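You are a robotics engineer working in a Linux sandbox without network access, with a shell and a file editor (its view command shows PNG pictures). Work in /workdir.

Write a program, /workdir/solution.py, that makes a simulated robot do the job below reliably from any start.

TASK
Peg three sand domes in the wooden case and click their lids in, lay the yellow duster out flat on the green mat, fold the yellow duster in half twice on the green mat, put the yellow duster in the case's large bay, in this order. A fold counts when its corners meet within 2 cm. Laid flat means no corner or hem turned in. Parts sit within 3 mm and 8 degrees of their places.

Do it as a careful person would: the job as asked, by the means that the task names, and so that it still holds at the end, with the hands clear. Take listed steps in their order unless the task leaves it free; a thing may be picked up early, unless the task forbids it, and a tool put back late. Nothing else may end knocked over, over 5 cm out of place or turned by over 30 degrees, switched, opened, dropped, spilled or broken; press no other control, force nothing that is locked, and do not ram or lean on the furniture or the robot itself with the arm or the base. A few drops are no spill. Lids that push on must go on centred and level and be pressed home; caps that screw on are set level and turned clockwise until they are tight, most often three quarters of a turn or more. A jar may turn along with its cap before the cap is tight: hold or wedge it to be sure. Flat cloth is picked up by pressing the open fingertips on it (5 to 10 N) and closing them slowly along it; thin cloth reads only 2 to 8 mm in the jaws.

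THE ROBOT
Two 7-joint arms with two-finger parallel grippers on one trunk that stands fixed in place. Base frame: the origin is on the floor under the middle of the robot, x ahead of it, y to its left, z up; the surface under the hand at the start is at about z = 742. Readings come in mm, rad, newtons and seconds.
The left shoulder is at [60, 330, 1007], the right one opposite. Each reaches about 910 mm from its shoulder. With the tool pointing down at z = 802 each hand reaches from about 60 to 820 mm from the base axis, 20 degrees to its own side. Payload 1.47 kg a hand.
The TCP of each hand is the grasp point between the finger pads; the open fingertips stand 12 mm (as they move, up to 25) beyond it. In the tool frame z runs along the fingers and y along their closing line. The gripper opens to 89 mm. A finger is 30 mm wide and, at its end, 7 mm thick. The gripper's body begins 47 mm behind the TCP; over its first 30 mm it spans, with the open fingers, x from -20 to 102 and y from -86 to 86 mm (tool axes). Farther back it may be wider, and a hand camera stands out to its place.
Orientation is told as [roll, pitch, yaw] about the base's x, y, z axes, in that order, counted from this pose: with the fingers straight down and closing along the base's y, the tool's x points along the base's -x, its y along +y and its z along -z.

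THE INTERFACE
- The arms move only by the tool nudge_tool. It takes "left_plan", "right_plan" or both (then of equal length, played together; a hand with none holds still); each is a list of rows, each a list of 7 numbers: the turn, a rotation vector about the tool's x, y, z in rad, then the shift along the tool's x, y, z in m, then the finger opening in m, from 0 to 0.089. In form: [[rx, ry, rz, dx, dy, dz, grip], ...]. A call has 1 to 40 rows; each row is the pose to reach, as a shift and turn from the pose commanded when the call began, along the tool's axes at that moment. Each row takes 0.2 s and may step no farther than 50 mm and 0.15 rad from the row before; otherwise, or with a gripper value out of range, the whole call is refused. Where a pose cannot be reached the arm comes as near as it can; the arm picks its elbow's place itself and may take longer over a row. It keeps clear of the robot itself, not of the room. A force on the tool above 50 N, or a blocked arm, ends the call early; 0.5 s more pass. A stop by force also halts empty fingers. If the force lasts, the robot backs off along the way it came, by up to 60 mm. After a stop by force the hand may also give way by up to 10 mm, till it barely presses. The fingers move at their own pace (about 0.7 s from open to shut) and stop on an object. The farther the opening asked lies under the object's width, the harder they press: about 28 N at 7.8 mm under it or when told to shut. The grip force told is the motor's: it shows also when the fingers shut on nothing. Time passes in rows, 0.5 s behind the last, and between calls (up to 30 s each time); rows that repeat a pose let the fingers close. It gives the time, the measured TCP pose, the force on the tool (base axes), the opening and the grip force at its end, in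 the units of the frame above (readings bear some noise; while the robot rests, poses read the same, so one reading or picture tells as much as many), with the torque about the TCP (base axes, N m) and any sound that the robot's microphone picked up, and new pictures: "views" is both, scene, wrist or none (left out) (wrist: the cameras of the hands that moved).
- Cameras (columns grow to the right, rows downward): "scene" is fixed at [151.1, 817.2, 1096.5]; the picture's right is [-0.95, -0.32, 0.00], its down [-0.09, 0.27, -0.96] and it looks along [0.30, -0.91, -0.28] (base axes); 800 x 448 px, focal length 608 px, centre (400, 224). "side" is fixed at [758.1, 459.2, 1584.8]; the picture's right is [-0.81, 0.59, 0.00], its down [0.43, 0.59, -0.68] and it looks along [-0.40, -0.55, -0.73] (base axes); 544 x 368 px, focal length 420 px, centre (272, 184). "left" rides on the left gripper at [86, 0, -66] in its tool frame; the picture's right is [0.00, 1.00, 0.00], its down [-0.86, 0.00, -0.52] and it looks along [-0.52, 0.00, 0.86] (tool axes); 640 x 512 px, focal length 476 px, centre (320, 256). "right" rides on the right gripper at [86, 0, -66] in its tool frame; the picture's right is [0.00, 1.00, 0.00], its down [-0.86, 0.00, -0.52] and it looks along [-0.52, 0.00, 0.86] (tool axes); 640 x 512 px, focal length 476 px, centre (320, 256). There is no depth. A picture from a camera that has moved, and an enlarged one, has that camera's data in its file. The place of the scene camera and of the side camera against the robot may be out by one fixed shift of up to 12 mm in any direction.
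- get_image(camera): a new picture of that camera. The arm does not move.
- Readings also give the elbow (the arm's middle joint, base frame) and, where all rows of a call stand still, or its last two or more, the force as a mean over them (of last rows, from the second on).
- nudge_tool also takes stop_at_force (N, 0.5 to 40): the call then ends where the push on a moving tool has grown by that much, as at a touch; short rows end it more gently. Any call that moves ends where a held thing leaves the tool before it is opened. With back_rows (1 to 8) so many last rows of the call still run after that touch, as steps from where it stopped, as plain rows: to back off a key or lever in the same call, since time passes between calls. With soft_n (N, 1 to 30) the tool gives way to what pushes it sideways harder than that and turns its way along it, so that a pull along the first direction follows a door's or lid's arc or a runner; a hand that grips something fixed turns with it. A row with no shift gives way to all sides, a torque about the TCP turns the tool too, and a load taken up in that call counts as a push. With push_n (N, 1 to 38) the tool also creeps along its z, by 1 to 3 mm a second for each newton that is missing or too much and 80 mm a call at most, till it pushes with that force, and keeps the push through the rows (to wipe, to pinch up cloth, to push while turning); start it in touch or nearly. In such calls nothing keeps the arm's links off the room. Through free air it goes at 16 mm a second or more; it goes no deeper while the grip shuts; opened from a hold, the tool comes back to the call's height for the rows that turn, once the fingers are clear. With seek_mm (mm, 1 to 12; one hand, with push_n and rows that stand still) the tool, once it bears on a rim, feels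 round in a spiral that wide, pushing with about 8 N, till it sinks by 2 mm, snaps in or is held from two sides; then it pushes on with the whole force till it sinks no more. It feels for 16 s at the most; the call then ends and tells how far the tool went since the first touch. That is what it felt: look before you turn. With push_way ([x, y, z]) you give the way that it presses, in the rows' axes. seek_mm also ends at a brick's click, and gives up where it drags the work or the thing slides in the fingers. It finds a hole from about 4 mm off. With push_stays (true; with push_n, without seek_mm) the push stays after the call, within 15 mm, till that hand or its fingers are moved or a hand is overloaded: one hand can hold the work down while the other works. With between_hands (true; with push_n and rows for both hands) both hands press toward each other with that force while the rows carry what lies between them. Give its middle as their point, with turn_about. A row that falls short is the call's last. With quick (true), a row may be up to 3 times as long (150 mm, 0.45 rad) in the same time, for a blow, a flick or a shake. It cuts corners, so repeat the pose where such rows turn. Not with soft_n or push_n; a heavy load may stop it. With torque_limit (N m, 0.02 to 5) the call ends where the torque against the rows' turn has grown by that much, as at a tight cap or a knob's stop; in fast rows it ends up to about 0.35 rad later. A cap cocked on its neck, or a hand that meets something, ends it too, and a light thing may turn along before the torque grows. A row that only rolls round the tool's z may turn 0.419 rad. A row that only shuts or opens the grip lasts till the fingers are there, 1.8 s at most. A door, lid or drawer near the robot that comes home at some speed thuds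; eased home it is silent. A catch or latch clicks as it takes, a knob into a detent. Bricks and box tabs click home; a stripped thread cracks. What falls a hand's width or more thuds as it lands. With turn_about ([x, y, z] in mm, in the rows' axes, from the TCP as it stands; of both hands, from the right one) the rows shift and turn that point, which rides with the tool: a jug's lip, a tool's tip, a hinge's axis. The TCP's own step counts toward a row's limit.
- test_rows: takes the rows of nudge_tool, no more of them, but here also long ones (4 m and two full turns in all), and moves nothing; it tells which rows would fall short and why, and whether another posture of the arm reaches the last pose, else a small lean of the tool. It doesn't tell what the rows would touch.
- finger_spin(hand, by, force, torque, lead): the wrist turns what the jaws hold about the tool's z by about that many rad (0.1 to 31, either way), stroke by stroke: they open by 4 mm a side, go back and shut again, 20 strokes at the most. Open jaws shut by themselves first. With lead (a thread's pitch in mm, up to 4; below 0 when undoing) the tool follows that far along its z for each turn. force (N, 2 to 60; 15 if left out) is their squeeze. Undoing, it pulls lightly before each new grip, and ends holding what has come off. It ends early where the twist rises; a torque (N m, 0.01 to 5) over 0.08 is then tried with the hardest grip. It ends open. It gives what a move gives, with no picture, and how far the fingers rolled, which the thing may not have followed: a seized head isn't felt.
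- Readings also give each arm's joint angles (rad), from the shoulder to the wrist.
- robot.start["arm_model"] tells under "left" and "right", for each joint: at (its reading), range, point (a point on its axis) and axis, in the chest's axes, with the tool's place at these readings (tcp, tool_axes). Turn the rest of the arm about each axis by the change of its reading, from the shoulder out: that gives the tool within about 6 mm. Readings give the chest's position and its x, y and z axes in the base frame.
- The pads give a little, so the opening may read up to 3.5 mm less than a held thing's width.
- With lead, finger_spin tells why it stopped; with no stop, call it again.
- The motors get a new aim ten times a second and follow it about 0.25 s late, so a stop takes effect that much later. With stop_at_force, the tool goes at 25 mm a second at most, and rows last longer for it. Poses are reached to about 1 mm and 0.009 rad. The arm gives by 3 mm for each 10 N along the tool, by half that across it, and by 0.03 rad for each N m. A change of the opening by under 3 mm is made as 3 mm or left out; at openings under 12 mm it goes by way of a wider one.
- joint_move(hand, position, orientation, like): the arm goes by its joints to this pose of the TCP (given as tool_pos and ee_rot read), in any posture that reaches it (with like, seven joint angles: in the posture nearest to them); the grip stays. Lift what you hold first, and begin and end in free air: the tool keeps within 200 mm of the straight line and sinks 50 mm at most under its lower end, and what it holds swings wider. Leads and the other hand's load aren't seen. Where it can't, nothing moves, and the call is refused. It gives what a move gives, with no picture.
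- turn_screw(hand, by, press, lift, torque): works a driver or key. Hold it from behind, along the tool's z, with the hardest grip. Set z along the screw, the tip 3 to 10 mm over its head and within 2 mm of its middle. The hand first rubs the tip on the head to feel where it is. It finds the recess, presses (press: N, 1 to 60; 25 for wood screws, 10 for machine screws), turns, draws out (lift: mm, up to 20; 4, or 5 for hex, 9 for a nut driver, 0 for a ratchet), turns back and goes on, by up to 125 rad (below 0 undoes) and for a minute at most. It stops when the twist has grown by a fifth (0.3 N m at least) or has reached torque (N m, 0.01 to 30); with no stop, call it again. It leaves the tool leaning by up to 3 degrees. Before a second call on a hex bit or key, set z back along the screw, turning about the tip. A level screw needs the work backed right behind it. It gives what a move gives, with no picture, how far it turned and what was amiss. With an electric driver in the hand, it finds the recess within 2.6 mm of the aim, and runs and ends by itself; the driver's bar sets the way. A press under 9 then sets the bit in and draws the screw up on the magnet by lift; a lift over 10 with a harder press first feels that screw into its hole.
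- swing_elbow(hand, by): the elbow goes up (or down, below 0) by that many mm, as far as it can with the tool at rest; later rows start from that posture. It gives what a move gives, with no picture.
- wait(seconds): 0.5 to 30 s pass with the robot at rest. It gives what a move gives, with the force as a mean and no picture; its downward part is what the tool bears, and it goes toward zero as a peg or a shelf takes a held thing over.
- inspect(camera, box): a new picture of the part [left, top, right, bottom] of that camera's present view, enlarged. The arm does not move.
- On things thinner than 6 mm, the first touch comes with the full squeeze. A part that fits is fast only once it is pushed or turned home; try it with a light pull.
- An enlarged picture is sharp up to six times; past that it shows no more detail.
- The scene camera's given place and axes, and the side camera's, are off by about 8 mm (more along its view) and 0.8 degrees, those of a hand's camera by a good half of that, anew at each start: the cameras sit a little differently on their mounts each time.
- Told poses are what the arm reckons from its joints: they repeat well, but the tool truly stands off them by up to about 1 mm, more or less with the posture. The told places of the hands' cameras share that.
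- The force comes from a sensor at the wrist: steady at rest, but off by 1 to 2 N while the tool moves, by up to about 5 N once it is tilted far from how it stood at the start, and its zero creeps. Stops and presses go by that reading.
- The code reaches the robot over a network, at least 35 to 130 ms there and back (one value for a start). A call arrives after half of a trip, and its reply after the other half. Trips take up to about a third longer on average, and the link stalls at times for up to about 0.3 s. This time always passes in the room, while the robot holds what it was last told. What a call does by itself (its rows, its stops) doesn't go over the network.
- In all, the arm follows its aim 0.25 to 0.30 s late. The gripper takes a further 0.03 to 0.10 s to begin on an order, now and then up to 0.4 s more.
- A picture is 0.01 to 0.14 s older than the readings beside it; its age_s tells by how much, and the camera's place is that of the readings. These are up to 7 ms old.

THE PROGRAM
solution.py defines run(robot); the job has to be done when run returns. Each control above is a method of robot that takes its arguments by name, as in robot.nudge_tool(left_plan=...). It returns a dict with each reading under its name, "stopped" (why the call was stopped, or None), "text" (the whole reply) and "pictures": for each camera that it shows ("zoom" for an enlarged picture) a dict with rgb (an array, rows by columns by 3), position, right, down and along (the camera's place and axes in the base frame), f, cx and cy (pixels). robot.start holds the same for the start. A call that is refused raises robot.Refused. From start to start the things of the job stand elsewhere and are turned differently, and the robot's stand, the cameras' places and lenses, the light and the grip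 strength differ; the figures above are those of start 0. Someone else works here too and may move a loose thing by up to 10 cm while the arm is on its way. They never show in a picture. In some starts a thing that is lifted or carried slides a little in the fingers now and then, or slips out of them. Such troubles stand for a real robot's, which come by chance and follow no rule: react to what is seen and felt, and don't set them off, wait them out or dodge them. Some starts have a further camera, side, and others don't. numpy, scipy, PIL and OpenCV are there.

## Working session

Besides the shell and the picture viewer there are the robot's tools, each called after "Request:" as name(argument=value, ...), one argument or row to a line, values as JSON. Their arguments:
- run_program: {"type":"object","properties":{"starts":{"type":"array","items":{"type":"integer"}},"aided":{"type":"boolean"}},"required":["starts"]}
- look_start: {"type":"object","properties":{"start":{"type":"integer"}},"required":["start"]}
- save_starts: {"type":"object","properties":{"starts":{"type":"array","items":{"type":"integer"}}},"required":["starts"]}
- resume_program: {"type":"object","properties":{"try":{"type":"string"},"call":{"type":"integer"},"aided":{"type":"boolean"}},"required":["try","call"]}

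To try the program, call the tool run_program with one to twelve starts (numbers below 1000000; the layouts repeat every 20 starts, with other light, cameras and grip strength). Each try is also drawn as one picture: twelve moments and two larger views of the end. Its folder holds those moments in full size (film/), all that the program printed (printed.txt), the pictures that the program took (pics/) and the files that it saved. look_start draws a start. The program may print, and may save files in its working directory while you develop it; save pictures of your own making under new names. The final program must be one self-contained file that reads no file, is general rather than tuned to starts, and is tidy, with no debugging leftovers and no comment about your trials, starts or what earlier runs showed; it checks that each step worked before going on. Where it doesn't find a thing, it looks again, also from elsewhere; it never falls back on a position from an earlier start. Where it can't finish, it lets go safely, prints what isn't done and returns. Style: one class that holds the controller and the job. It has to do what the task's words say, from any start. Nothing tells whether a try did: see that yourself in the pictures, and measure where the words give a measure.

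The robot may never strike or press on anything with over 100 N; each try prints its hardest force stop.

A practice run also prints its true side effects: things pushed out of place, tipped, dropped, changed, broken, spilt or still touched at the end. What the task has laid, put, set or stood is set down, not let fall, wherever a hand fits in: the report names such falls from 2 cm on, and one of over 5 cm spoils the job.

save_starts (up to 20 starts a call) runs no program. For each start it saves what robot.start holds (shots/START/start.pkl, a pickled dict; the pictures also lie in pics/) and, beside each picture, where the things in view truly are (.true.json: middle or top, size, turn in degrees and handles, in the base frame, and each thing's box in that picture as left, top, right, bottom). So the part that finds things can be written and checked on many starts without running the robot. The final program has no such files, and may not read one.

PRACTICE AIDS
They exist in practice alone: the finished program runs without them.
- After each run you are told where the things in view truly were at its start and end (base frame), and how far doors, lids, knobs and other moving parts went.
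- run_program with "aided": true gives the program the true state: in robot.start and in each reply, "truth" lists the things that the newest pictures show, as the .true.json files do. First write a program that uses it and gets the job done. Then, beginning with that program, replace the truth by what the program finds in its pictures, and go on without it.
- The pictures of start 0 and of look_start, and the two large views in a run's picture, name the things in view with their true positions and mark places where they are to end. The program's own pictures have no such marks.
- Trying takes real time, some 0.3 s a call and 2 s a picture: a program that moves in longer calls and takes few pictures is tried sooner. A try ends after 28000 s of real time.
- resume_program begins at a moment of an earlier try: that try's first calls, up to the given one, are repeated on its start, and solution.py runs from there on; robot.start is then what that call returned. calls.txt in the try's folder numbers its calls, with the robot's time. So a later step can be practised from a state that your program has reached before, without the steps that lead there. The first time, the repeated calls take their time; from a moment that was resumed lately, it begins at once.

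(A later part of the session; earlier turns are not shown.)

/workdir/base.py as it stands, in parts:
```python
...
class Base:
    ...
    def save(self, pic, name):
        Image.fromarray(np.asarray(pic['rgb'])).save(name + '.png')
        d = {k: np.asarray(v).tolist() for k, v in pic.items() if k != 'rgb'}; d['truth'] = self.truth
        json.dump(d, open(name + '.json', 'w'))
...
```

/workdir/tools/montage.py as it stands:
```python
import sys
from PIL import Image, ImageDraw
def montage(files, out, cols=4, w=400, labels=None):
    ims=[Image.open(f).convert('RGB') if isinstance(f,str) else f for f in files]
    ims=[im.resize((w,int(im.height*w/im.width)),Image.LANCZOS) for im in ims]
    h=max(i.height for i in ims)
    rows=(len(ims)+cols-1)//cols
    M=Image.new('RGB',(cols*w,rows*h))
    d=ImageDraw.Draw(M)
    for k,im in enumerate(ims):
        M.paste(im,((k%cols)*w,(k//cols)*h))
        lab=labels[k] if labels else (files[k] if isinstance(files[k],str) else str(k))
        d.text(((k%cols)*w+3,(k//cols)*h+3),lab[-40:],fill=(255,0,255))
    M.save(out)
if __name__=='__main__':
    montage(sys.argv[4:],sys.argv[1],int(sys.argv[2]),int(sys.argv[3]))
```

View /tmp/m.png

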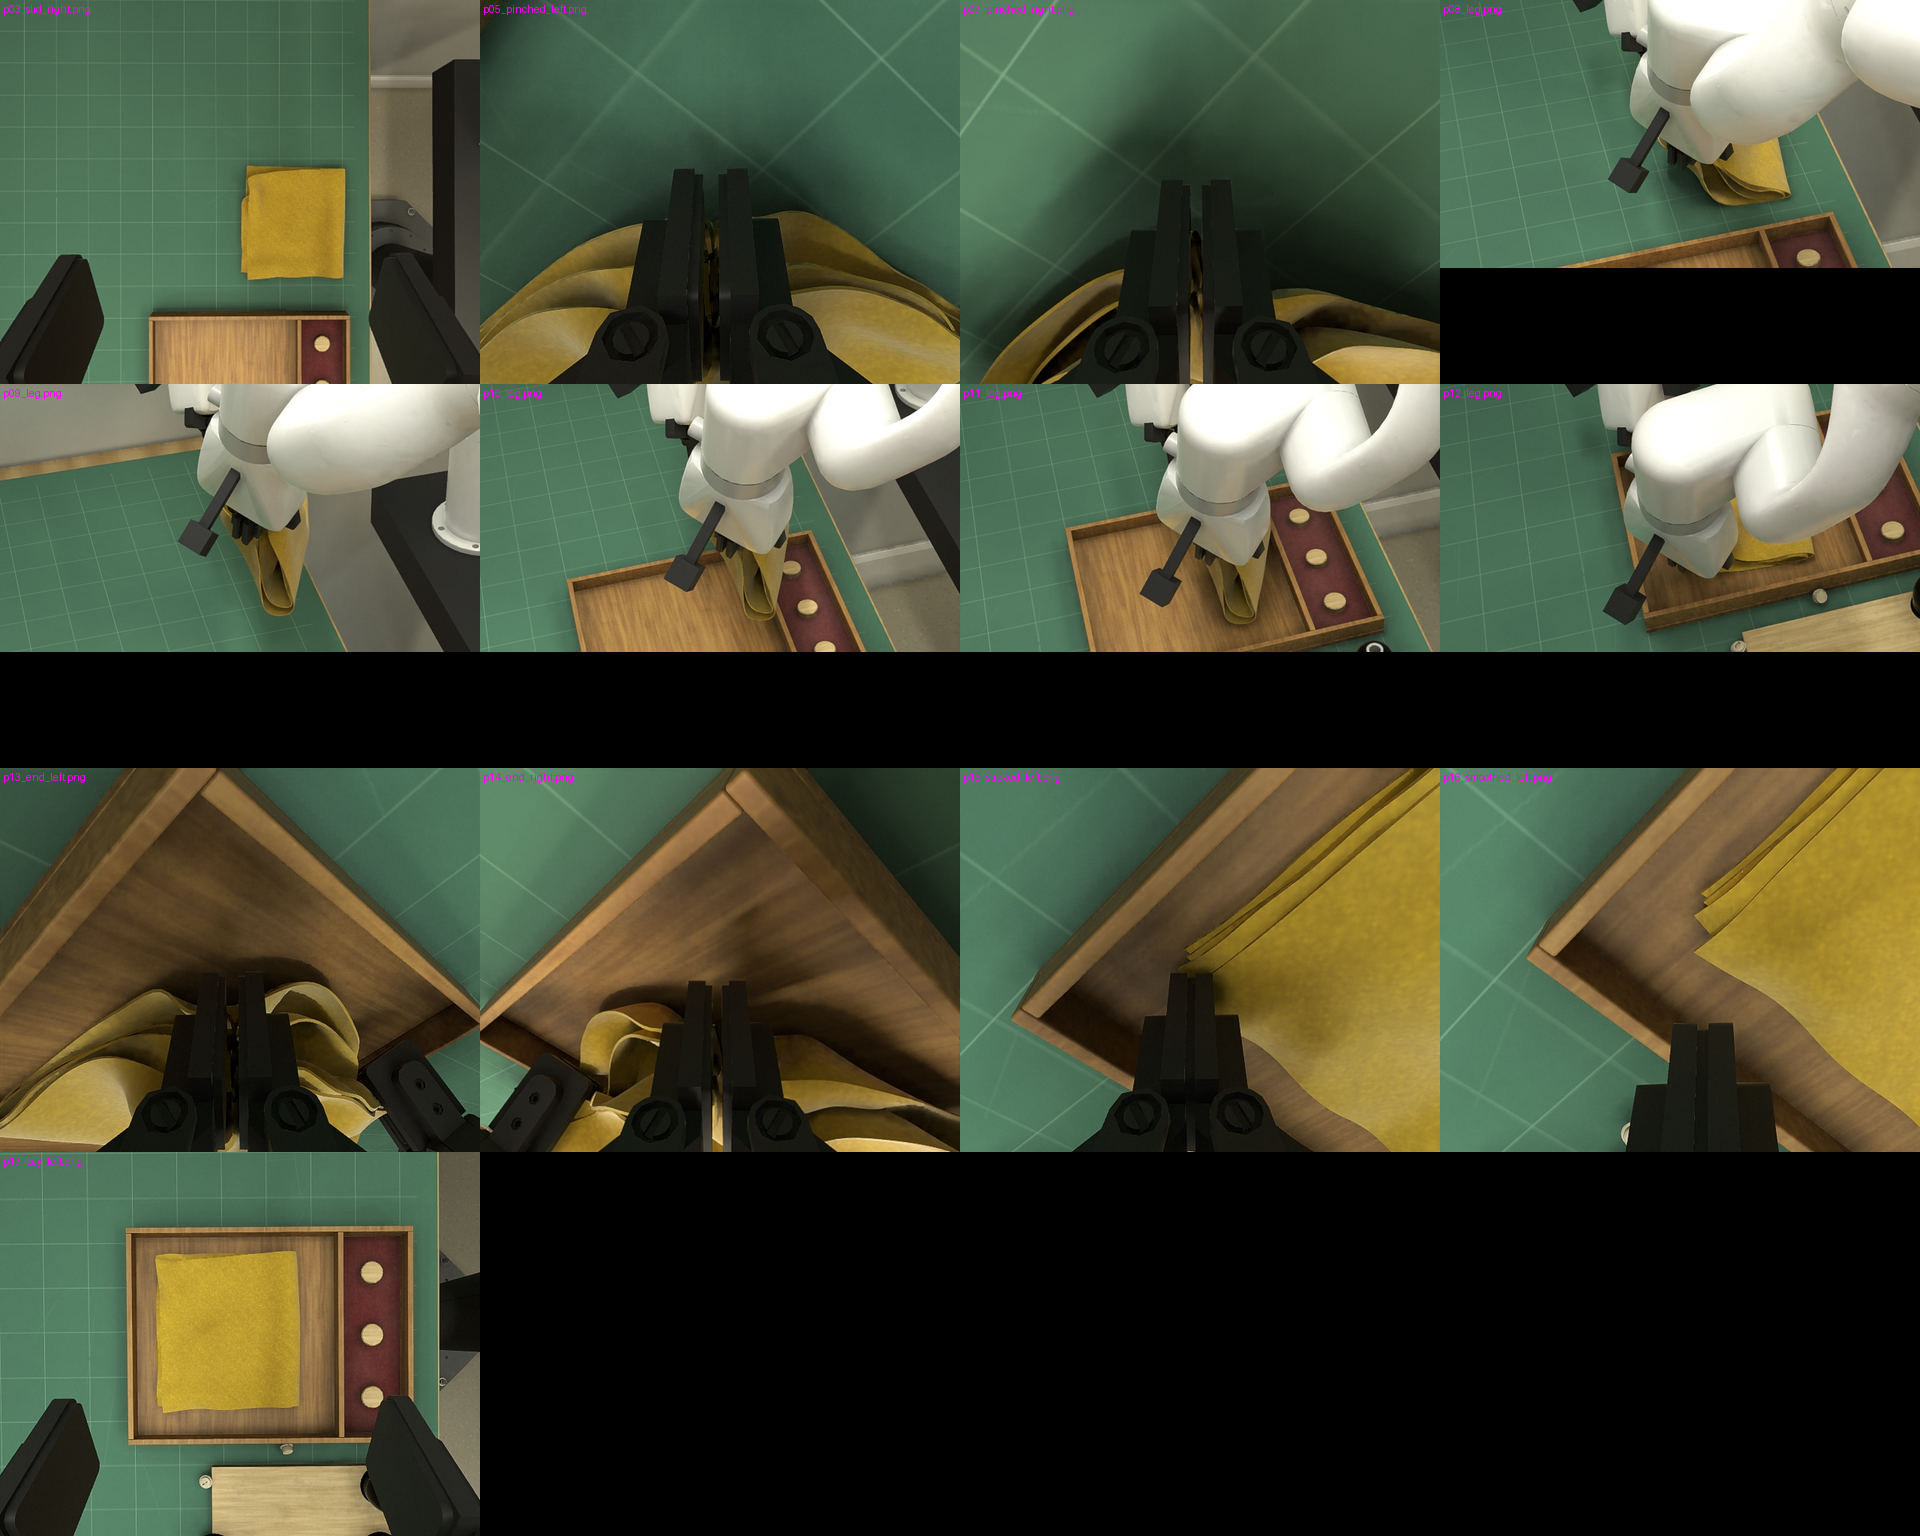

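```bash
cd /workdir; cp src/e_fold.py tmp/e_fold_040.py; for d in runs/021_*; do echo "== $d $(grep LAYOUT $d/log.txt | grep -o "'ridge': '[a-z]*'")"; grep "ROUND\|DO \|TROUBLE\|MISS\|FLAT\|TRUE corners" $d/log.txt | awk '/FLAT/{print; exit} {print}' | python3 -c "
import sys,re
t=''
for l in sys.stdin:
    if 'TRUE' in l:
        m=re.search(r'corners (\[\[.*?\]\]) open (\S+) top (\S+) dist (.*)',l); c=eval(m[1]); t='z%s open %s top %s d%s'%([p[2]-742 for p in c],m[2],float(m[3])-742,m[4].replace(' ',''))
    elif 'ROUND' in l: print(l.split()[0], re.sub(r'[\x27, ]+',' ',l[l.index('after')+6:-1]).replace('.0',''),t.replace(', ',','),end=' ')
    else: print('>',l[7:].strip())
"; done | cut -c1-230
```

```text
== runs/021_start20 'ridge': 'across'
38.2 301 area 22002 ( sides [184 284 96 126] wavy 16 blunt [4 32 11 20] skew 107) z[1,2,33,1] open 0.21 top 61.0 d[86,195,100,165,118,251] > DO one
81.4 189 area 38313 ( sides [395 125 218 177] wavy 33 blunt [35 21 15 1] skew 26) z[15,1,15,1] open 0.37 top 32.0 d[120,210,69,228,244,162] > DO ends
118.0 inf area 53935 None z[17,11,1,18] open 0.51 top 32.0 d[292,266,148,324,280,154] > DO hem+1
148.3 50 area 87511 ( sides [347 294 303 249] wavy 12 blunt [4 12 2 0] skew 5) z[7,9,1,2] open 0.83 top 23.0 d[308,334,193,299,436,356] > DO hem-1
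179.8 9 area 101921 ( sides [313 334 298 335] wavy 9 blunt [3 6 3 8] skew 6) z[11,9,3,1] open 0.95 top 16.0 d[302,326,296,331,443,445] > DO pull
194.4 7 area 104785 ( sides [335 317 338 307] wavy 7 blunt [9 3 2 4] skew 5) z[3,8,3,1] open 0.99 top 8.0 d[312,323,309,334,453,451] > DO pull
206.8 3 area 104927 ( sides [338 315 332 311] wavy 3 blunt [4 1 1 3] skew 4) z[3,11,3,1] open 0.99 top 11.0 d[313,331,314,329,458,451] > FLAT
== runs/021_start21 'ridge': 'along'
38.4 298 area 24594 ( sides [231 118 207 139] wavy 38 blunt [4 10 28 3] skew 86) z[1,11,47,1] open 0.23 top 63.0 d[105,127,152,151,69,255] > DO one
63.1 inf area 48951 None z[1,1,1,17] open 0.47 top 36.0 d[137,199,178,243,65,368] > DO ends
100.8 inf area 50267 None z[5,14,3,2] open 0.49 top 25.0 d[290,313,244,313,71,430] > DO hem+1
128.4 70 area 79628 ( sides [340 284 304 224] wavy 12 blunt [8 7 15 14] skew 51) z[2,1,1,12] open 0.76 top 38.0 d[289,148,269,333,313,390] > DO hem-1
168.4 19 area 98151 ( sides [342 312 332 274] wavy 8 blunt [10 6 3 2] skew 25) z[1,2,1,1] open 0.94 top 19.0 d[312,332,254,324,456,407] > DO pull
180.3 6 area 104454 ( sides [336 314 335 310] wavy 6 blunt [7 4 1 5] skew 1) z[2,3,1,1] open 1.0 top 7.0 d[313,333,312,331,453,458] > FLAT
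== runs/021_start22 'ridge': 'diag'
38.3 287 area 26182 ( sides [139 255 114 209] wavy 23 blunt [5 16 12 18] skew 85) z[1,9,16,1] open 0.25 top 62.0 d[98,217,63,176,134,268] > DO one
64.9 inf area 28567 None z[9,42,1,1] open 0.28 top 42.0 d[101,110,112,132,26,213] > DO ends
96.7 inf area 48787 None z[1,41,1,18] open 0.47 top 41.0 d[222,198,271,313,44,314] > DO hem+1
> MISS ['right']
136.8 67 area 82366 ( sides [262 291 284 320] wavy 21 blunt [6 10 10 11] skew 20) z[1,1,1,14] open 0.78 top 33.0 d[233,321,230,287,364,399] > DO hem-1
> MISS ['left']
171.2 18 area 103756 ( sides [335 315 336 311] wavy 14 blunt [11 4 5 20] skew 9) z[1,2,1,3] open 0.99 top 14.0 d[308,332,285,325,443,442] > DO pull
182.7 8 area 103887 ( sides [335 313 336 308] wavy 8 blunt [9 3 0 9] skew 2) z[1,2,1,5] open 0.99 top 11.0 d[311,329,305,330,453,450] > DO pull
193.4 7 area 104119 ( sides [339 312 331 311] wavy 7 blunt [3 2 1 7] skew 6) z[1,2,1,6] open 0.99 top 11.0 d[311,337,312,326,461,448] > DO hem+1
> MISS ['right']
233.6 13 area 103402 ( sides [336 308 330 314] wavy 11 blunt [3 3 3 15] skew 5) z[4,2,1,1] open 0.98 top 11.0 d[299,335,297,318,456,427] > DO hem-1
> MISS ['left']
269.5 19 area 100861 ( sides [335 318 318 309] wavy 19 blunt [11 11 4 14] skew 15) z[1,2,1,1] open 0.95 top 24.0 d[303,329,277,327,448,426] > DO pull
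281.2 9 area 104038 ( sides [333 313 337 314] wavy 8 blunt [11 9 1 11] skew 4) z[1,2,1,1] open 0.99 top 12.0 d[305,327,301,331,453,442] > DO pull
292.1 8 area 104939 ( sides [338 314 331 314] wavy 7 blunt [3 2 1 10] skew 7) z[1,2,1,1] open 1.0 top 12.0 d[313,338,309,328,463,448] > DO hem+1
> MISS ['right']
339.6 13 area 101207 ( sides [337 301 327 311] wavy 11 blunt [5 1 7 15] skew 11) z[7,2,1,1] open 0.97 top 16.0 d[292,334,292,309,449,419] > DO hem-1
> MISS ['left']
> NOT FLAT
== runs/021_start23 'ridge': 'across'
39.9 318 area 22629 ( sides [237 110 175 135] wavy 41 blunt [4 18 25 7] skew 32) z[1,22,21,1] open 0.22 top 69.0 d[99,239,24,132,146,229] > DO one
65.3 inf area 30829 None z[5,20,1,1] open 0.31 top 38.0 d[49,306,287,99,325,55] > DO ends
96.2 inf area 61225 None z[14,1,24,8] open 0.59 top 25.0 d[222,278,284,328,432,111] > DO hem+1
124.8 4 area 102728 ( sides [330 307 336 312] wavy 3 blunt [3 2 3 3] skew 22) z[5,1,13,6] open 0.98 top 13.0 d[308,326,300,333,457,439] > FLAT
== runs/021_start25 'ridge': 'diag'
36.0 299 area 24539 ( sides [275 91 145 185] wavy 41 blunt [17 20 12 7] skew 79) z[1,6,18,2] open 0.24 top 65.0 d[114,243,31,137,134,250] > DO one
62.2 214 area 36873 ( sides [319 135 309 102] wavy 24 blunt [30 10 5 5] skew 14) z[1,21,9,1] open 0.36 top 42.0 d[70,292,53,233,225,300] > DO ends
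102.0 inf area 44860 None z[5,3,1,1] open 0.43 top 31.0 d[165,275,84,302,219,352] > DO hem+1
> MISS ['right']
143.2 94 area 74160 ( sides [249 262 256 336] wavy 20 blunt [5 11 9 5] skew 52) z[1,18,4,3] open 0.7 top 29.0 d[232,324,225,186,262,392] > DO hem-1
180.3 33 area 92891 ( sides [282 333 283 328] wavy 13 blunt [15 2 2 2] skew 8) z[1,25,19,4] open 0.88 top 25.0 d[255,310,227,330,388,412] > DO pull
192.4 34 area 92708 ( sides [277 334 286 328] wavy 12 blunt [12 2 1 5] skew 3) z[1,12,14,4] open 0.88 top 19.0 d[257,321,224,334,393,418] > DO hem+1
> MISS ['right']
235.1 99 area 74263 ( sides [260 255 284 295] wavy 17 blunt [1 7 9 2] skew 28) z[1,3,3,3] open 0.7 top 29.0 d[253,306,206,212,287,391] > DO hem-1
266.7 29 area 93941 ( sides [284 332 281 336] wavy 11 blunt [13 3 3 8] skew 8) z[1,26,23,4] open 0.89 top 26.0 d[257,313,238,331,394,418] > DO pull
278.4 29 area 94082 ( sides [282 334 285 333] wavy 12 blunt [13 2 1 6] skew 0) z[1,18,21,4] open 0.9 top 21.0 d[255,315,234,333,397,415] > DO hem+1
> MISS ['right']
> MISS ['right']
332.5 39 area 89221 ( sides [276 327 284 327] wavy 26 blunt [8 36 11 7] skew 4) z[7,26,8,1] open 0.85 top 30.0 d[266,314,208,282,381,378] > DO hem-1
365.7 38 area 89964 ( sides [280 332 266 338] wavy 16 blunt [13 8 9 23] skew 15) z[11,16,23,5] open 0.85 top 30.0 d[266,284,227,320,392,386] > DO pull
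380.7 38 area 90578 ( sides [281 337 265 332] wavy 13 blunt [13 1 4 18] skew 13) z[6,24,23,5] open 0.86 top 28.0 d[267,280,227,333,396,389] > DO hem+1
> NOT FLAT
== runs/021_start26 'ridge': 'across'
36.4 291 area 26615 ( sides [146 229 111 224] wavy 32 blunt [18 1 8 15] skew 59) z[1,5,53,1] open 0.26 top 63.0 d[108,123,154,141,60,249] > DO one
61.3 112 area 47745 ( sides [318 117 399 234] wavy 40 blunt [16 22 11 99] skew 182) z[1,1,7,1] open 0.46 top 54.0 d[160,147,227,216,17,375] > DO ends
> MISS ['left']
116.1 inf area 56212 None z[3,5,2,1] open 0.54 top 24.0 d[313,322,241,326,85,425] > DO hem+1
152.3 60 area 78506 ( sides [344 310 319 199] wavy 16 blunt [15 5 26 14] skew 92) z[2,1,1,2] open 0.76 top 35.0 d[295,166,243,333,257,408] > DO hem-1
182.7 53 area 87161 ( sides [291 315 294 285] wavy 20 blunt [1 4 8 28] skew 4) z[1,8,1,1] open 0.85 top 35.0 d[308,318,206,281,396,386] > DO pull
194.8 22 area 96595 ( sides [307 320 340 281] wavy 12 blunt [4 2 7 8] skew 2) z[1,3,1,11] open 0.93 top 25.0 d[313,334,270,308,438,428] > DO pull
206.0 11 area 102482 ( sides [338 314 328 305] wavy 11 blunt [11 2 0 4] skew 8) z[1,4,1,8] open 0.98 top 13.0 d[313,328,300,332,459,441] > DO hem+1
242.9 21 area 99703 ( sides [315 329 297 329] wavy 17 blunt [5 3 10 23] skew 7) z[1,2,1,9] open 0.96 top 24.0 d[309,317,282,329,450,424] > DO hem-1
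271.1 17 area 101307 ( sides [314 324 306 329] wavy 17 blunt [4 4 2 2] skew 5) z[1,4,1,26] open 0.95 top 30.0 d[313,330,299,317,447,442] > DO pull
283.1 14 area 103882 ( sides [312 336 314 328] wavy 14 blunt [6 0 7 1] skew 4) z[1,4,1,36] open 0.97 top 36.0 d[313,332,307,319,454,444] > DO hem+1
313.3 6 area 102992 ( sides [335 315 328 307] wavy 6 blunt [4 8 2 5] skew 2) z[1,3,3,13] open 0.99 top 13.0 d[309,324,306,332,448,451] > FLAT
== runs/021_start30 'ridge': 'along'
37.9 307 area 25914 ( sides [224 85 189 181] wavy 29 blunt [9 13 9 6] skew 85) z[1,1,45,1] open 0.26 top 62.0 d[95,226,48,144,134,239] > DO one
69.0 219 area 34915 ( sides [203 125 353 172] wavy 24 blunt [16 9 24 4] skew 26) z[8,1,13,2] open 0.34 top 48.0 d[139,242,66,201,267,187] > DO ends
120.4 162 area 51602 ( sides [220 119 258 443] wavy 25 blunt [4 0 4 26] skew 18) z[10,8,27,1] open 0.5 top 31.0 d[206,306,259,249,392,58] > DO hem+1
152.8 23 area 96589 ( sides [312 316 292 330] wavy 17 blunt [10 19 6 25] skew 6) z[9,1,13,5] open 0.92 top 13.0 d[273,296,273,292,441,356] > DO hem-1
185.3 24 area 101004 ( sides [335 307 327 308] wavy 18 blunt [26 2 16 2] skew 6) z[7,1,6,1] open 0.97 top 13.0 d[279,302,287,300,453,369] > DO pull
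198.6 22 area 102612 ( sides [332 311 335 310] wavy 17 blunt [24 2 13 5] skew 6) z[7,1,6,1] open 0.98 top 8.0 d[280,300,290,314,453,382] > DO pull
210.3 21 area 102312 ( sides [337 312 330 306] wavy 16 blunt [23 1 13 5] skew 10) z[7,1,6,1] open 0.98 top 8.0 d[280,308,295,310,457,384] > DO hem+1
242.0 20 area 102922 ( sides [336 313 336 303] wavy 16 blunt [22 1 14 5] skew 5) z[6,1,8,1] open 0.98 top 8.0 d[276,309,297,319,455,391] > DO hem-1
273.3 27 area 95078 ( sides [333 280 337 287] wavy 15 blunt [10 0 14 4] skew 1) z[8,1,1,1] open 0.9 top 24.0 d[274,301,243,317,423,381] > DO pull
288.0 28 area 100040 ( sides [331 283 338 323] wavy 20 blunt [30 1 13 2] skew 18) z[6,1,1,1] open 0.95 top 22.0 d[285,292,240,323,417,389] > DO hem+1
318.6 20 area 103723 ( sides [336 317 336 304] wavy 16 blunt [22 4 16 2] skew 5) z[6,1,6,1] open 0.99 top 11.0 d[281,306,293,316,455,389] > DO hem-1
350.2 28 area 95667 ( sides [334 270 337 309] wavy 20 blunt [30 3 15 4] skew 13) z[6,5,1,1] open 0.92 top 28.0 d[277,295,258,317,437,373] > DO pull
> NOT FLAT
== runs/021_start33 'ridge': 'along'
38.0 260 area 28929 ( sides [194 239 135 204] wavy 23 blunt [4 26 2 31] skew 151) z[1,15,54,2] open 0.28 top 61.0 d[113,110,174,152,55,262] > DO one
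> MISS ['right']
78.7 inf area 30104 None z[23,21,22,2] open 0.29 top 31.0 d[299,294,32,32,31,316] > DO ends
111.0 16 area 98877 ( sides [304 337 317 305] wavy 14 blunt [11 7 4 5] skew 20) z[1,33,5,2] open 0.94 top 33.0 d[302,282,312,336,447,421] > DO pull
124.1 3 area 103638 ( sides [331 312 333 313] wavy 3 blunt [5 1 2 2] skew 8) z[1,4,6,2] open 1.0 top 9.0 d[312,329,311,336,457,454] > FLAT
== runs/021_start34 'ridge': 'diag'
36.2 294 area 20889 ( sides [309 100 113 182] wavy 16 blunt [28 27 7 1] skew 57) z[1,17,49,1] open 0.2 top 61.0 d[95,173,135,161,116,255] > DO one
72.9 226 area 31251 ( sides [341 111 285 103] wavy 18 blunt [13 17 2 2] skew 22) z[9,1,1,2] open 0.31 top 56.0 d[71,322,50,314,292,333] > DO ends
> MISS ['left']
118.9 44 area 88617 ( sides [228 332 310 332] wavy 8 blunt [5 1 5 1] skew 45) z[10,8,4,12] open 0.84 top 21.0 d[308,332,172,329,352,446] > DO pull
133.3 41 area 89906 ( sides [234 337 303 336] wavy 9 blunt [3 1 2 0] skew 45) z[6,11,3,9] open 0.85 top 20.0 d[310,333,182,333,358,453] > DO hem-1
163.9 14 area 99656 ( sides [308 314 336 308] wavy 5 blunt [1 5 2 6] skew 27) z[5,1,1,9] open 0.95 top 28.0 d[303,306,309,336,454,432] > DO pull
178.0 5 area 104307 ( sides [333 318 334 309] wavy 3 blunt [2 4 1 4] skew 11) z[5,1,1,9] open 1.0 top 11.0 d[303,334,314,337,460,451] > FLAT
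== runs/021_start35 'ridge': 'across'
31.8 inf area 23013 None z[1,23,37,1] open 0.23 top 67.0 d[94,142,162,176,89,269] > DO one
59.6 179 area 39881 ( sides [321 103 356 155] wavy 31 blunt [19 15 18 47] skew 31) z[9,3,3,1] open 0.39 top 46.0 d[127,159,224,238,34,345] > DO ends
> TROUBLE stopped in row 3 (right hand): the arm was blocked (forearm on something outside); the commanded pose is now the measured one
95.8 inf area 64433 None z[15,1,1,15] open 0.62 top 31.0 d[194,321,299,297,134,440] > DO hem+1
> MISS ['left']
139.8 39 area 90581 ( sides [283 307 310 314] wavy 29 blunt [4 1 2 18] skew 56) z[1,1,1,6] open 0.86 top 34.0 d[285,327,275,333,444,420] > DO hem-1
> MISS ['left']
190.4 72 area 81092 ( sides [302 268 311 267] wavy 16 blunt [3 8 2 20] skew 47) z[1,1,1,2] open 0.76 top 33.0 d[251,298,240,292,366,400] > DO hem+1
226.2 43 area 88505 ( sides [328 251 335 293] wavy 15 blunt [9 5 11 16] skew 42) z[1,2,1,4] open 0.83 top 25.0 d[287,305,202,312,345,432] > DO hem-1
> MISS ['left']
267.9 17 area 99063 ( sides [330 302 333 300] wavy 14 blunt [19 4 7 3] skew 4) z[1,7,1,3] open 0.94 top 17.0 d[266,329,292,302,400,440] > DO pull
279.7 10 area 104043 ( sides [328 314 340 310] wavy 10 blunt [11 2 5 3] skew 1) z[1,7,1,3] open 0.99 top 18.0 d[308,335,309,305,436,453] > DO pull
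293.2 4 area 104673 ( sides [335 314 336 310] wavy 4 blunt [6 2 4 1] skew 1) z[1,8,1,3] open 0.99 top 12.0 d[312,332,313,323,451,455] > FLAT
== runs/021_start37 'ridge': 'diag'
38.4 299 area 26487 ( sides [191 158 202 144] wavy 17 blunt [9 7 19 14] skew 92) z[1,12,44,1] open 0.26 top 52.0 d[99,71,184,144,55,242] > DO one
64.1 inf area 44851 None z[1,1,1,1] open 0.43 top 44.0 d[97,158,202,264,61,360] > DO ends
> MISS ['left']
99.7 inf area 52005 None z[3,1,2,1] open 0.5 top 36.0 d[308,305,244,290,46,427] > DO hem+1
> MISS ['right']
140.7 43 area 89774 ( sides [331 264 295 317] wavy 27 blunt [6 16 1 12] skew 37) z[4,1,1,4] open 0.85 top 32.0 d[289,270,310,295,407,415] > DO hem-1
170.4 19 area 98543 ( sides [342 311 304 314] wavy 16 blunt [17 9 20 19] skew 16) z[15,6,2,1] open 0.94 top 23.0 d[287,246,285,316,376,421] > DO pull
183.5 9 area 103274 ( sides [313 334 316 325] wavy 8 blunt [5 9 1 11] skew 8) z[11,11,1,2] open 0.98 top 11.0 d[300,321,302,328,452,432] > DO pull
194.7 9 area 104639 ( sides [335 310 332 319] wavy 8 blunt [3 1 11 2] skew 8) z[12,11,1,2] open 1.0 top 12.0 d[298,327,316,330,459,440] > DO hem-1
> MISS ['right']
250.9 27 area 100631 ( sides [327 321 337 298] wavy 21 blunt [9 29 11 4] skew 30) z[1,11,1,1] open 0.95 top 22.0 d[287,328,290,290,426,418] > DO pull
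263.0 8 area 104572 ( sides [332 318 337 311] wavy 7 blunt [8 10 6 3] skew 7) z[5,10,1,1] open 0.99 top 14.0 d[300,330,307,324,452,440] > DO pull
274.6 4 area 105369 ( sides [338 316 333 313] wavy 4 blunt [4 2 6 2] skew 8) z[3,10,1,1] open 1.0 top 10.0 d[306,328,315,336,462,446] > FLAT
== runs/021_start38 'ridge': 'across'
33.6 294 area 24761 ( sides [121 203 195 186] wavy 22 blunt [5 1 47 10] skew 131) z[1,20,56,1] open 0.24 top 56.0 d[101,106,172,164,55,264] > DO one
> MISS ['right']
87.0 inf area 43886 None z[11,1,1,1] open 0.43 top 41.0 d[139,233,236,311,359,187] > DO ends
128.4 inf area 45737 None z[17,4,3,6] open 0.45 top 23.0 d[303,296,294,323,448,19] > DO hem+1
158.4 inf area 49041 None z[14,1,1,1] open 0.49 top 22.0 d[275,283,285,310,445,36] > DO one
195.1 inf area 28472 None z[11,10,1,1] open 0.29 top 37.0 d[195,186,152,233,380,40] > DO ends
231.3 inf area 46509 None z[11,1,6,3] open 0.46 top 32.0 d[286,277,293,316,418,34] > DO hem+1
258.6 inf area 45050 None z[1,1,7,1] open 0.45 top 23.0 d[229,286,287,265,406,36] > DO hem+1
304.0 inf area 46420 None z[1,6,11,2] open 0.45 top 25.0 d[232,285,296,271,407,41] > DO one
329.8 166 area 37723 ( sides [153 147 426 234] wavy 18 blunt [4 11 4 42] skew 76) z[1,7,14,1] open 0.37 top 31.0 d[235,189,209,217,413,20] > DO ends
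370.2 inf area 47497 None z[8,11,7,2] open 0.47 top 24.0 d[279,301,304,301,464,25] > DO hem+1
403.2 162 area 46748 ( sides [224 126 219 450] wavy 21 blunt [6 6 1 14] skew 3) z[11,10,9,1] open 0.46 top 26.0 d[258,289,282,280,445,23] > DO one
434.4 inf area 32696 None z[11,3,2,21] open 0.33 top 40.0 d[227,249,294,143,426,91] > DO ends
> NOT FLAT
```

```bash
cd /workdir; for d in runs/021_*; do echo "== $d"; grep "DO \|lifted" $d/log.txt | python3 -c "
import sys,re
for l in sys.stdin:
    if 'DO' in l: print(' |',l.split()[2],end=' ')
    else: print('/'.join(re.findall(r' w(\S+)',l)),end=' ')
print()"; done; ls runs/021_start38/*top*.png | head -20; python3 tools/montage.py /tmp/m.png 6 320 $(ls runs/021_start38/*top*.png | tail -12) $(ls runs/021_start30/*top*.png | tail -12) $(ls runs/021_start25/*top*.png | tail -12)
```

```text
== runs/021_start20
 | one 3.6  | ends 2.4/3.2  | hem+1 2.0/2.4  | hem-1 2.4/2.4  | pull  | pull 2.4/2.4 4.4/2.4 5.2/2.4 2.4 2.8 
== runs/021_start21
 | one 2.3  | ends 2.0/3.3  | hem+1 3.6/2.3  | hem-1 2.3/2.3  | pull 2.3/2.3 2.6/2.3 2.3/11.2 2.6 3.3 
== runs/021_start22
 | one 4.5  | ends 2.1/2.4  | hem+1 3.5/0.7 2.1  | hem-1 0.0/2.4 2.4  | pull  | pull  | hem+1 2.4/1.0 2.4  | hem-1 0.0/2.4 2.4  | pull  | pull  | hem+1 2.4/0.7 2.1  | hem-1 0.0/2.4 2.4 
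== runs/021_start23
 | one 2.0  | ends 10.4/2.7  | hem+1 2.4/2.4 2.4/2.4 2.4/4.1 2.0/2.4 2.4/2.4 2.0/12.1 
== runs/021_start25
 | one 2.1  | ends 8.0/3.6  | hem+1 2.1/1.3 2.1  | hem-1 2.3/2.3  | pull  | hem+1 2.1/1.3 2.1  | hem-1 2.3/2.3  | pull  | hem+1 2.7/1.3 1.7 2.1  | hem-1 3.6/2.3  | pull  | hem+1 2.1/2.3 
== runs/021_start26
 | one 1.9  | ends 0.0/2.4 2.4  | hem+1 3.6/2.4  | hem-1 2.4/2.4  | pull  | pull  | hem+1 2.4/2.4  | hem-1 2.4/1.9  | pull  | hem+1 2.4/2.4 2.4/2.4 3.6/4.3 4.0/4.3 
== runs/021_start30
 | one 7.7  | ends 2.4/1.9  | hem+1 2.4/2.4  | hem-1 2.4/2.4  | pull  | pull  | hem+1 2.4/2.4  | hem-1 2.4/2.4  | pull  | hem+1 2.4/2.4  | hem-1 2.4/2.4  | pull 
== runs/021_start33
 | one 0.0 2.8  | ends 1.8/2.1  | pull 2.4/2.4 3.8/2.4 4.5/2.4 2.4 3.1 
== runs/021_start34
 | one 3.2  | ends 0.0/2.4 10.8  | pull  | hem-1 2.4/2.7  | pull 2.4/2.4 3.5/11.9 4.1/12.4 
== runs/021_start35
 | one 2.2  | ends 2.5/2.5  | hem+1 1.4/2.5 2.5  | hem-1 1.4/2.5 2.9  | hem+1 2.9/2.9  | hem-1 0.0/2.5 2.2  | pull  | pull 2.5/2.5 4.0/4.3 4.3/2.5 2.5 3.2 
== runs/021_start37
 | one 2.3  | ends 0.0/3.7 2.1  | hem+1 3.2/1.2 2.1  | hem-1 2.1/2.3  | pull  | pull  | hem-1 2.3/0.0 2.3  | pull  | pull 2.3/2.3 2.1/3.2 1.6/2.3 1.6/2.3 3.2/3.7 
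== runs/021_start38
 | one 0.0 2.9  | ends 2.6/2.6  | hem+1 1.9/3.5  | one 3.2  | ends 3.5/11.5  | hem+1 2.6/4.8  | hem+1 3.2/4.5  | one 12.5  | ends 2.6/2.9  | hem+1 1.9/3.5  | one 12.2  | ends 2.9/2.9 
runs/021_start38/p10_top_right.png
runs/021_start38/p11_top_right.png
runs/021_start38/p12_top_right.png
runs/021_start38/p13_top_right.png
runs/021_start38/p14_top_right.png
runs/021_start38/p15_top_right.png
runs/021_start38/p16_top_right.png
runs/021_start38/p17_top_right.png
runs/021_start38/p18_top_right.png
runs/021_start38/p19_top_right.png
runs/021_start38/p20_top_right.png
runs/021_start38/p21_top_right.png
runs/021_start38/p22_top_right.png
runs/021_start38/p23_top_right.png
runs/021_start38/p24_top_right.png
runs/021_start38/p25_top_right.png
```

View /tmp/m.png

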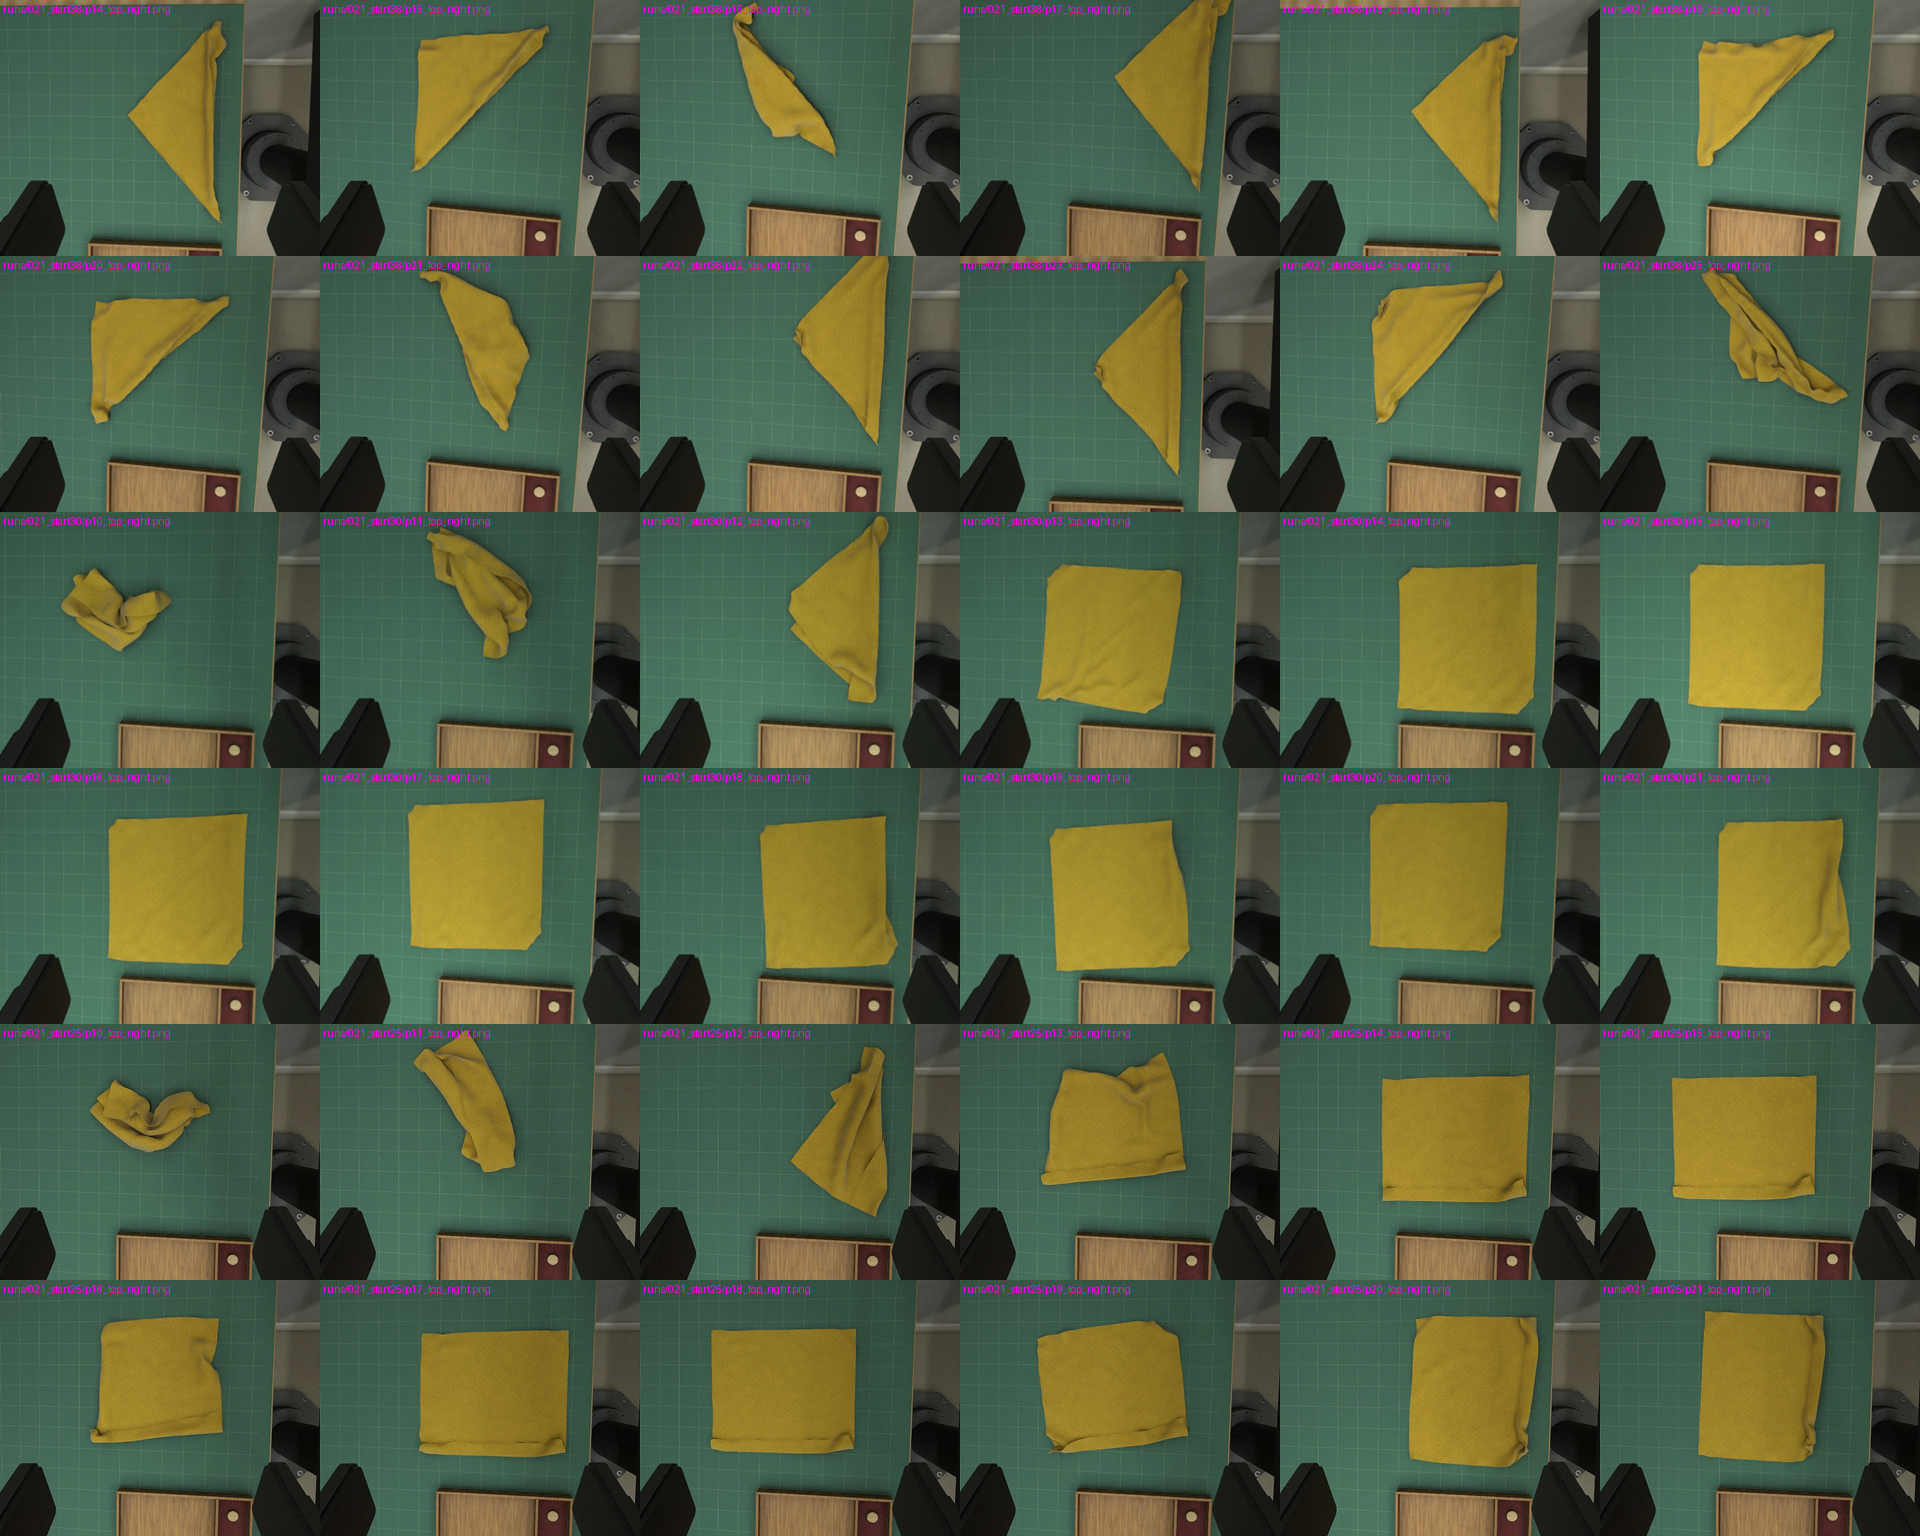

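```bash
cd /workdir; python3 - <<'E'
from PIL import Image
ims=[]
for f,b in (('021_start30/p15',(270,80,570,430)),('021_start30/p17',(150,50,470,400)),('021_start25/p15',(160,80,500,380))):
    im=Image.open(f'runs/{f}_top_right.png').crop(b); ims.append(im.resize((int(im.width*2),int(im.height*2)),Image.LANCZOS))
o=Image.new('RGB',(sum(i.width for i in ims),700)); x=0
for i in ims: o.paste(i,(x,0)); x+=i.width
o.save('/tmp/m.png')
E
grep "TRUE corners" runs/021_start30/log.txt | cut -c1-120
```

```text
  37.9   TRUE corners [[624, -245, 743], [529, -251, 743], [751, -256, 787], [768, -246, 743]] open 0.26 top 804.0 dist 
  69.0   TRUE corners [[543, -124, 750], [455, -232, 743], [658, -365, 755], [627, -307, 744]] open 0.34 top 790.0 dist 
 120.4   TRUE corners [[440, -28, 752], [575, -184, 750], [375, -415, 769], [567, -242, 743]] open 0.5 top 773.0 dist [2
 152.8   TRUE corners [[750, -17, 751], [477, -24, 743], [424, -315, 755], [697, -305, 747]] open 0.92 top 755.0 dist [2
 185.3   TRUE corners [[650, 3, 749], [373, -31, 743], [344, -332, 748], [629, -297, 743]] open 0.97 top 755.0 dist [279
 198.6   TRUE corners [[725, -1, 749], [446, -33, 743], [415, -332, 748], [705, -315, 743]] open 0.98 top 750.0 dist [28
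 210.3   TRUE corners [[677, -7, 749], [398, -37, 743], [367, -344, 748], [661, -317, 743]] open 0.98 top 750.0 dist [28
 242.0   TRUE corners [[718, -35, 748], [444, -71, 743], [419, -379, 750], [715, -354, 743]] open 0.98 top 750.0 dist [2
 273.3   TRUE corners [[628, 14, 750], [359, -40, 743], [395, -339, 743], [636, -303, 743]] open 0.9 top 766.0 dist [274
 288.0   TRUE corners [[702, 23, 748], [423, -35, 743], [470, -324, 743], [709, -300, 743]] open 0.95 top 764.0 dist [28
 318.6   TRUE corners [[720, -37, 748], [440, -67, 743], [412, -372, 748], [705, -353, 743]] open 0.99 top 753.0 dist [2
 350.2   TRUE corners [[654, 6, 748], [380, -38, 747], [377, -333, 743], [635, -311, 743]] open 0.92 top 770.0 dist [277
```

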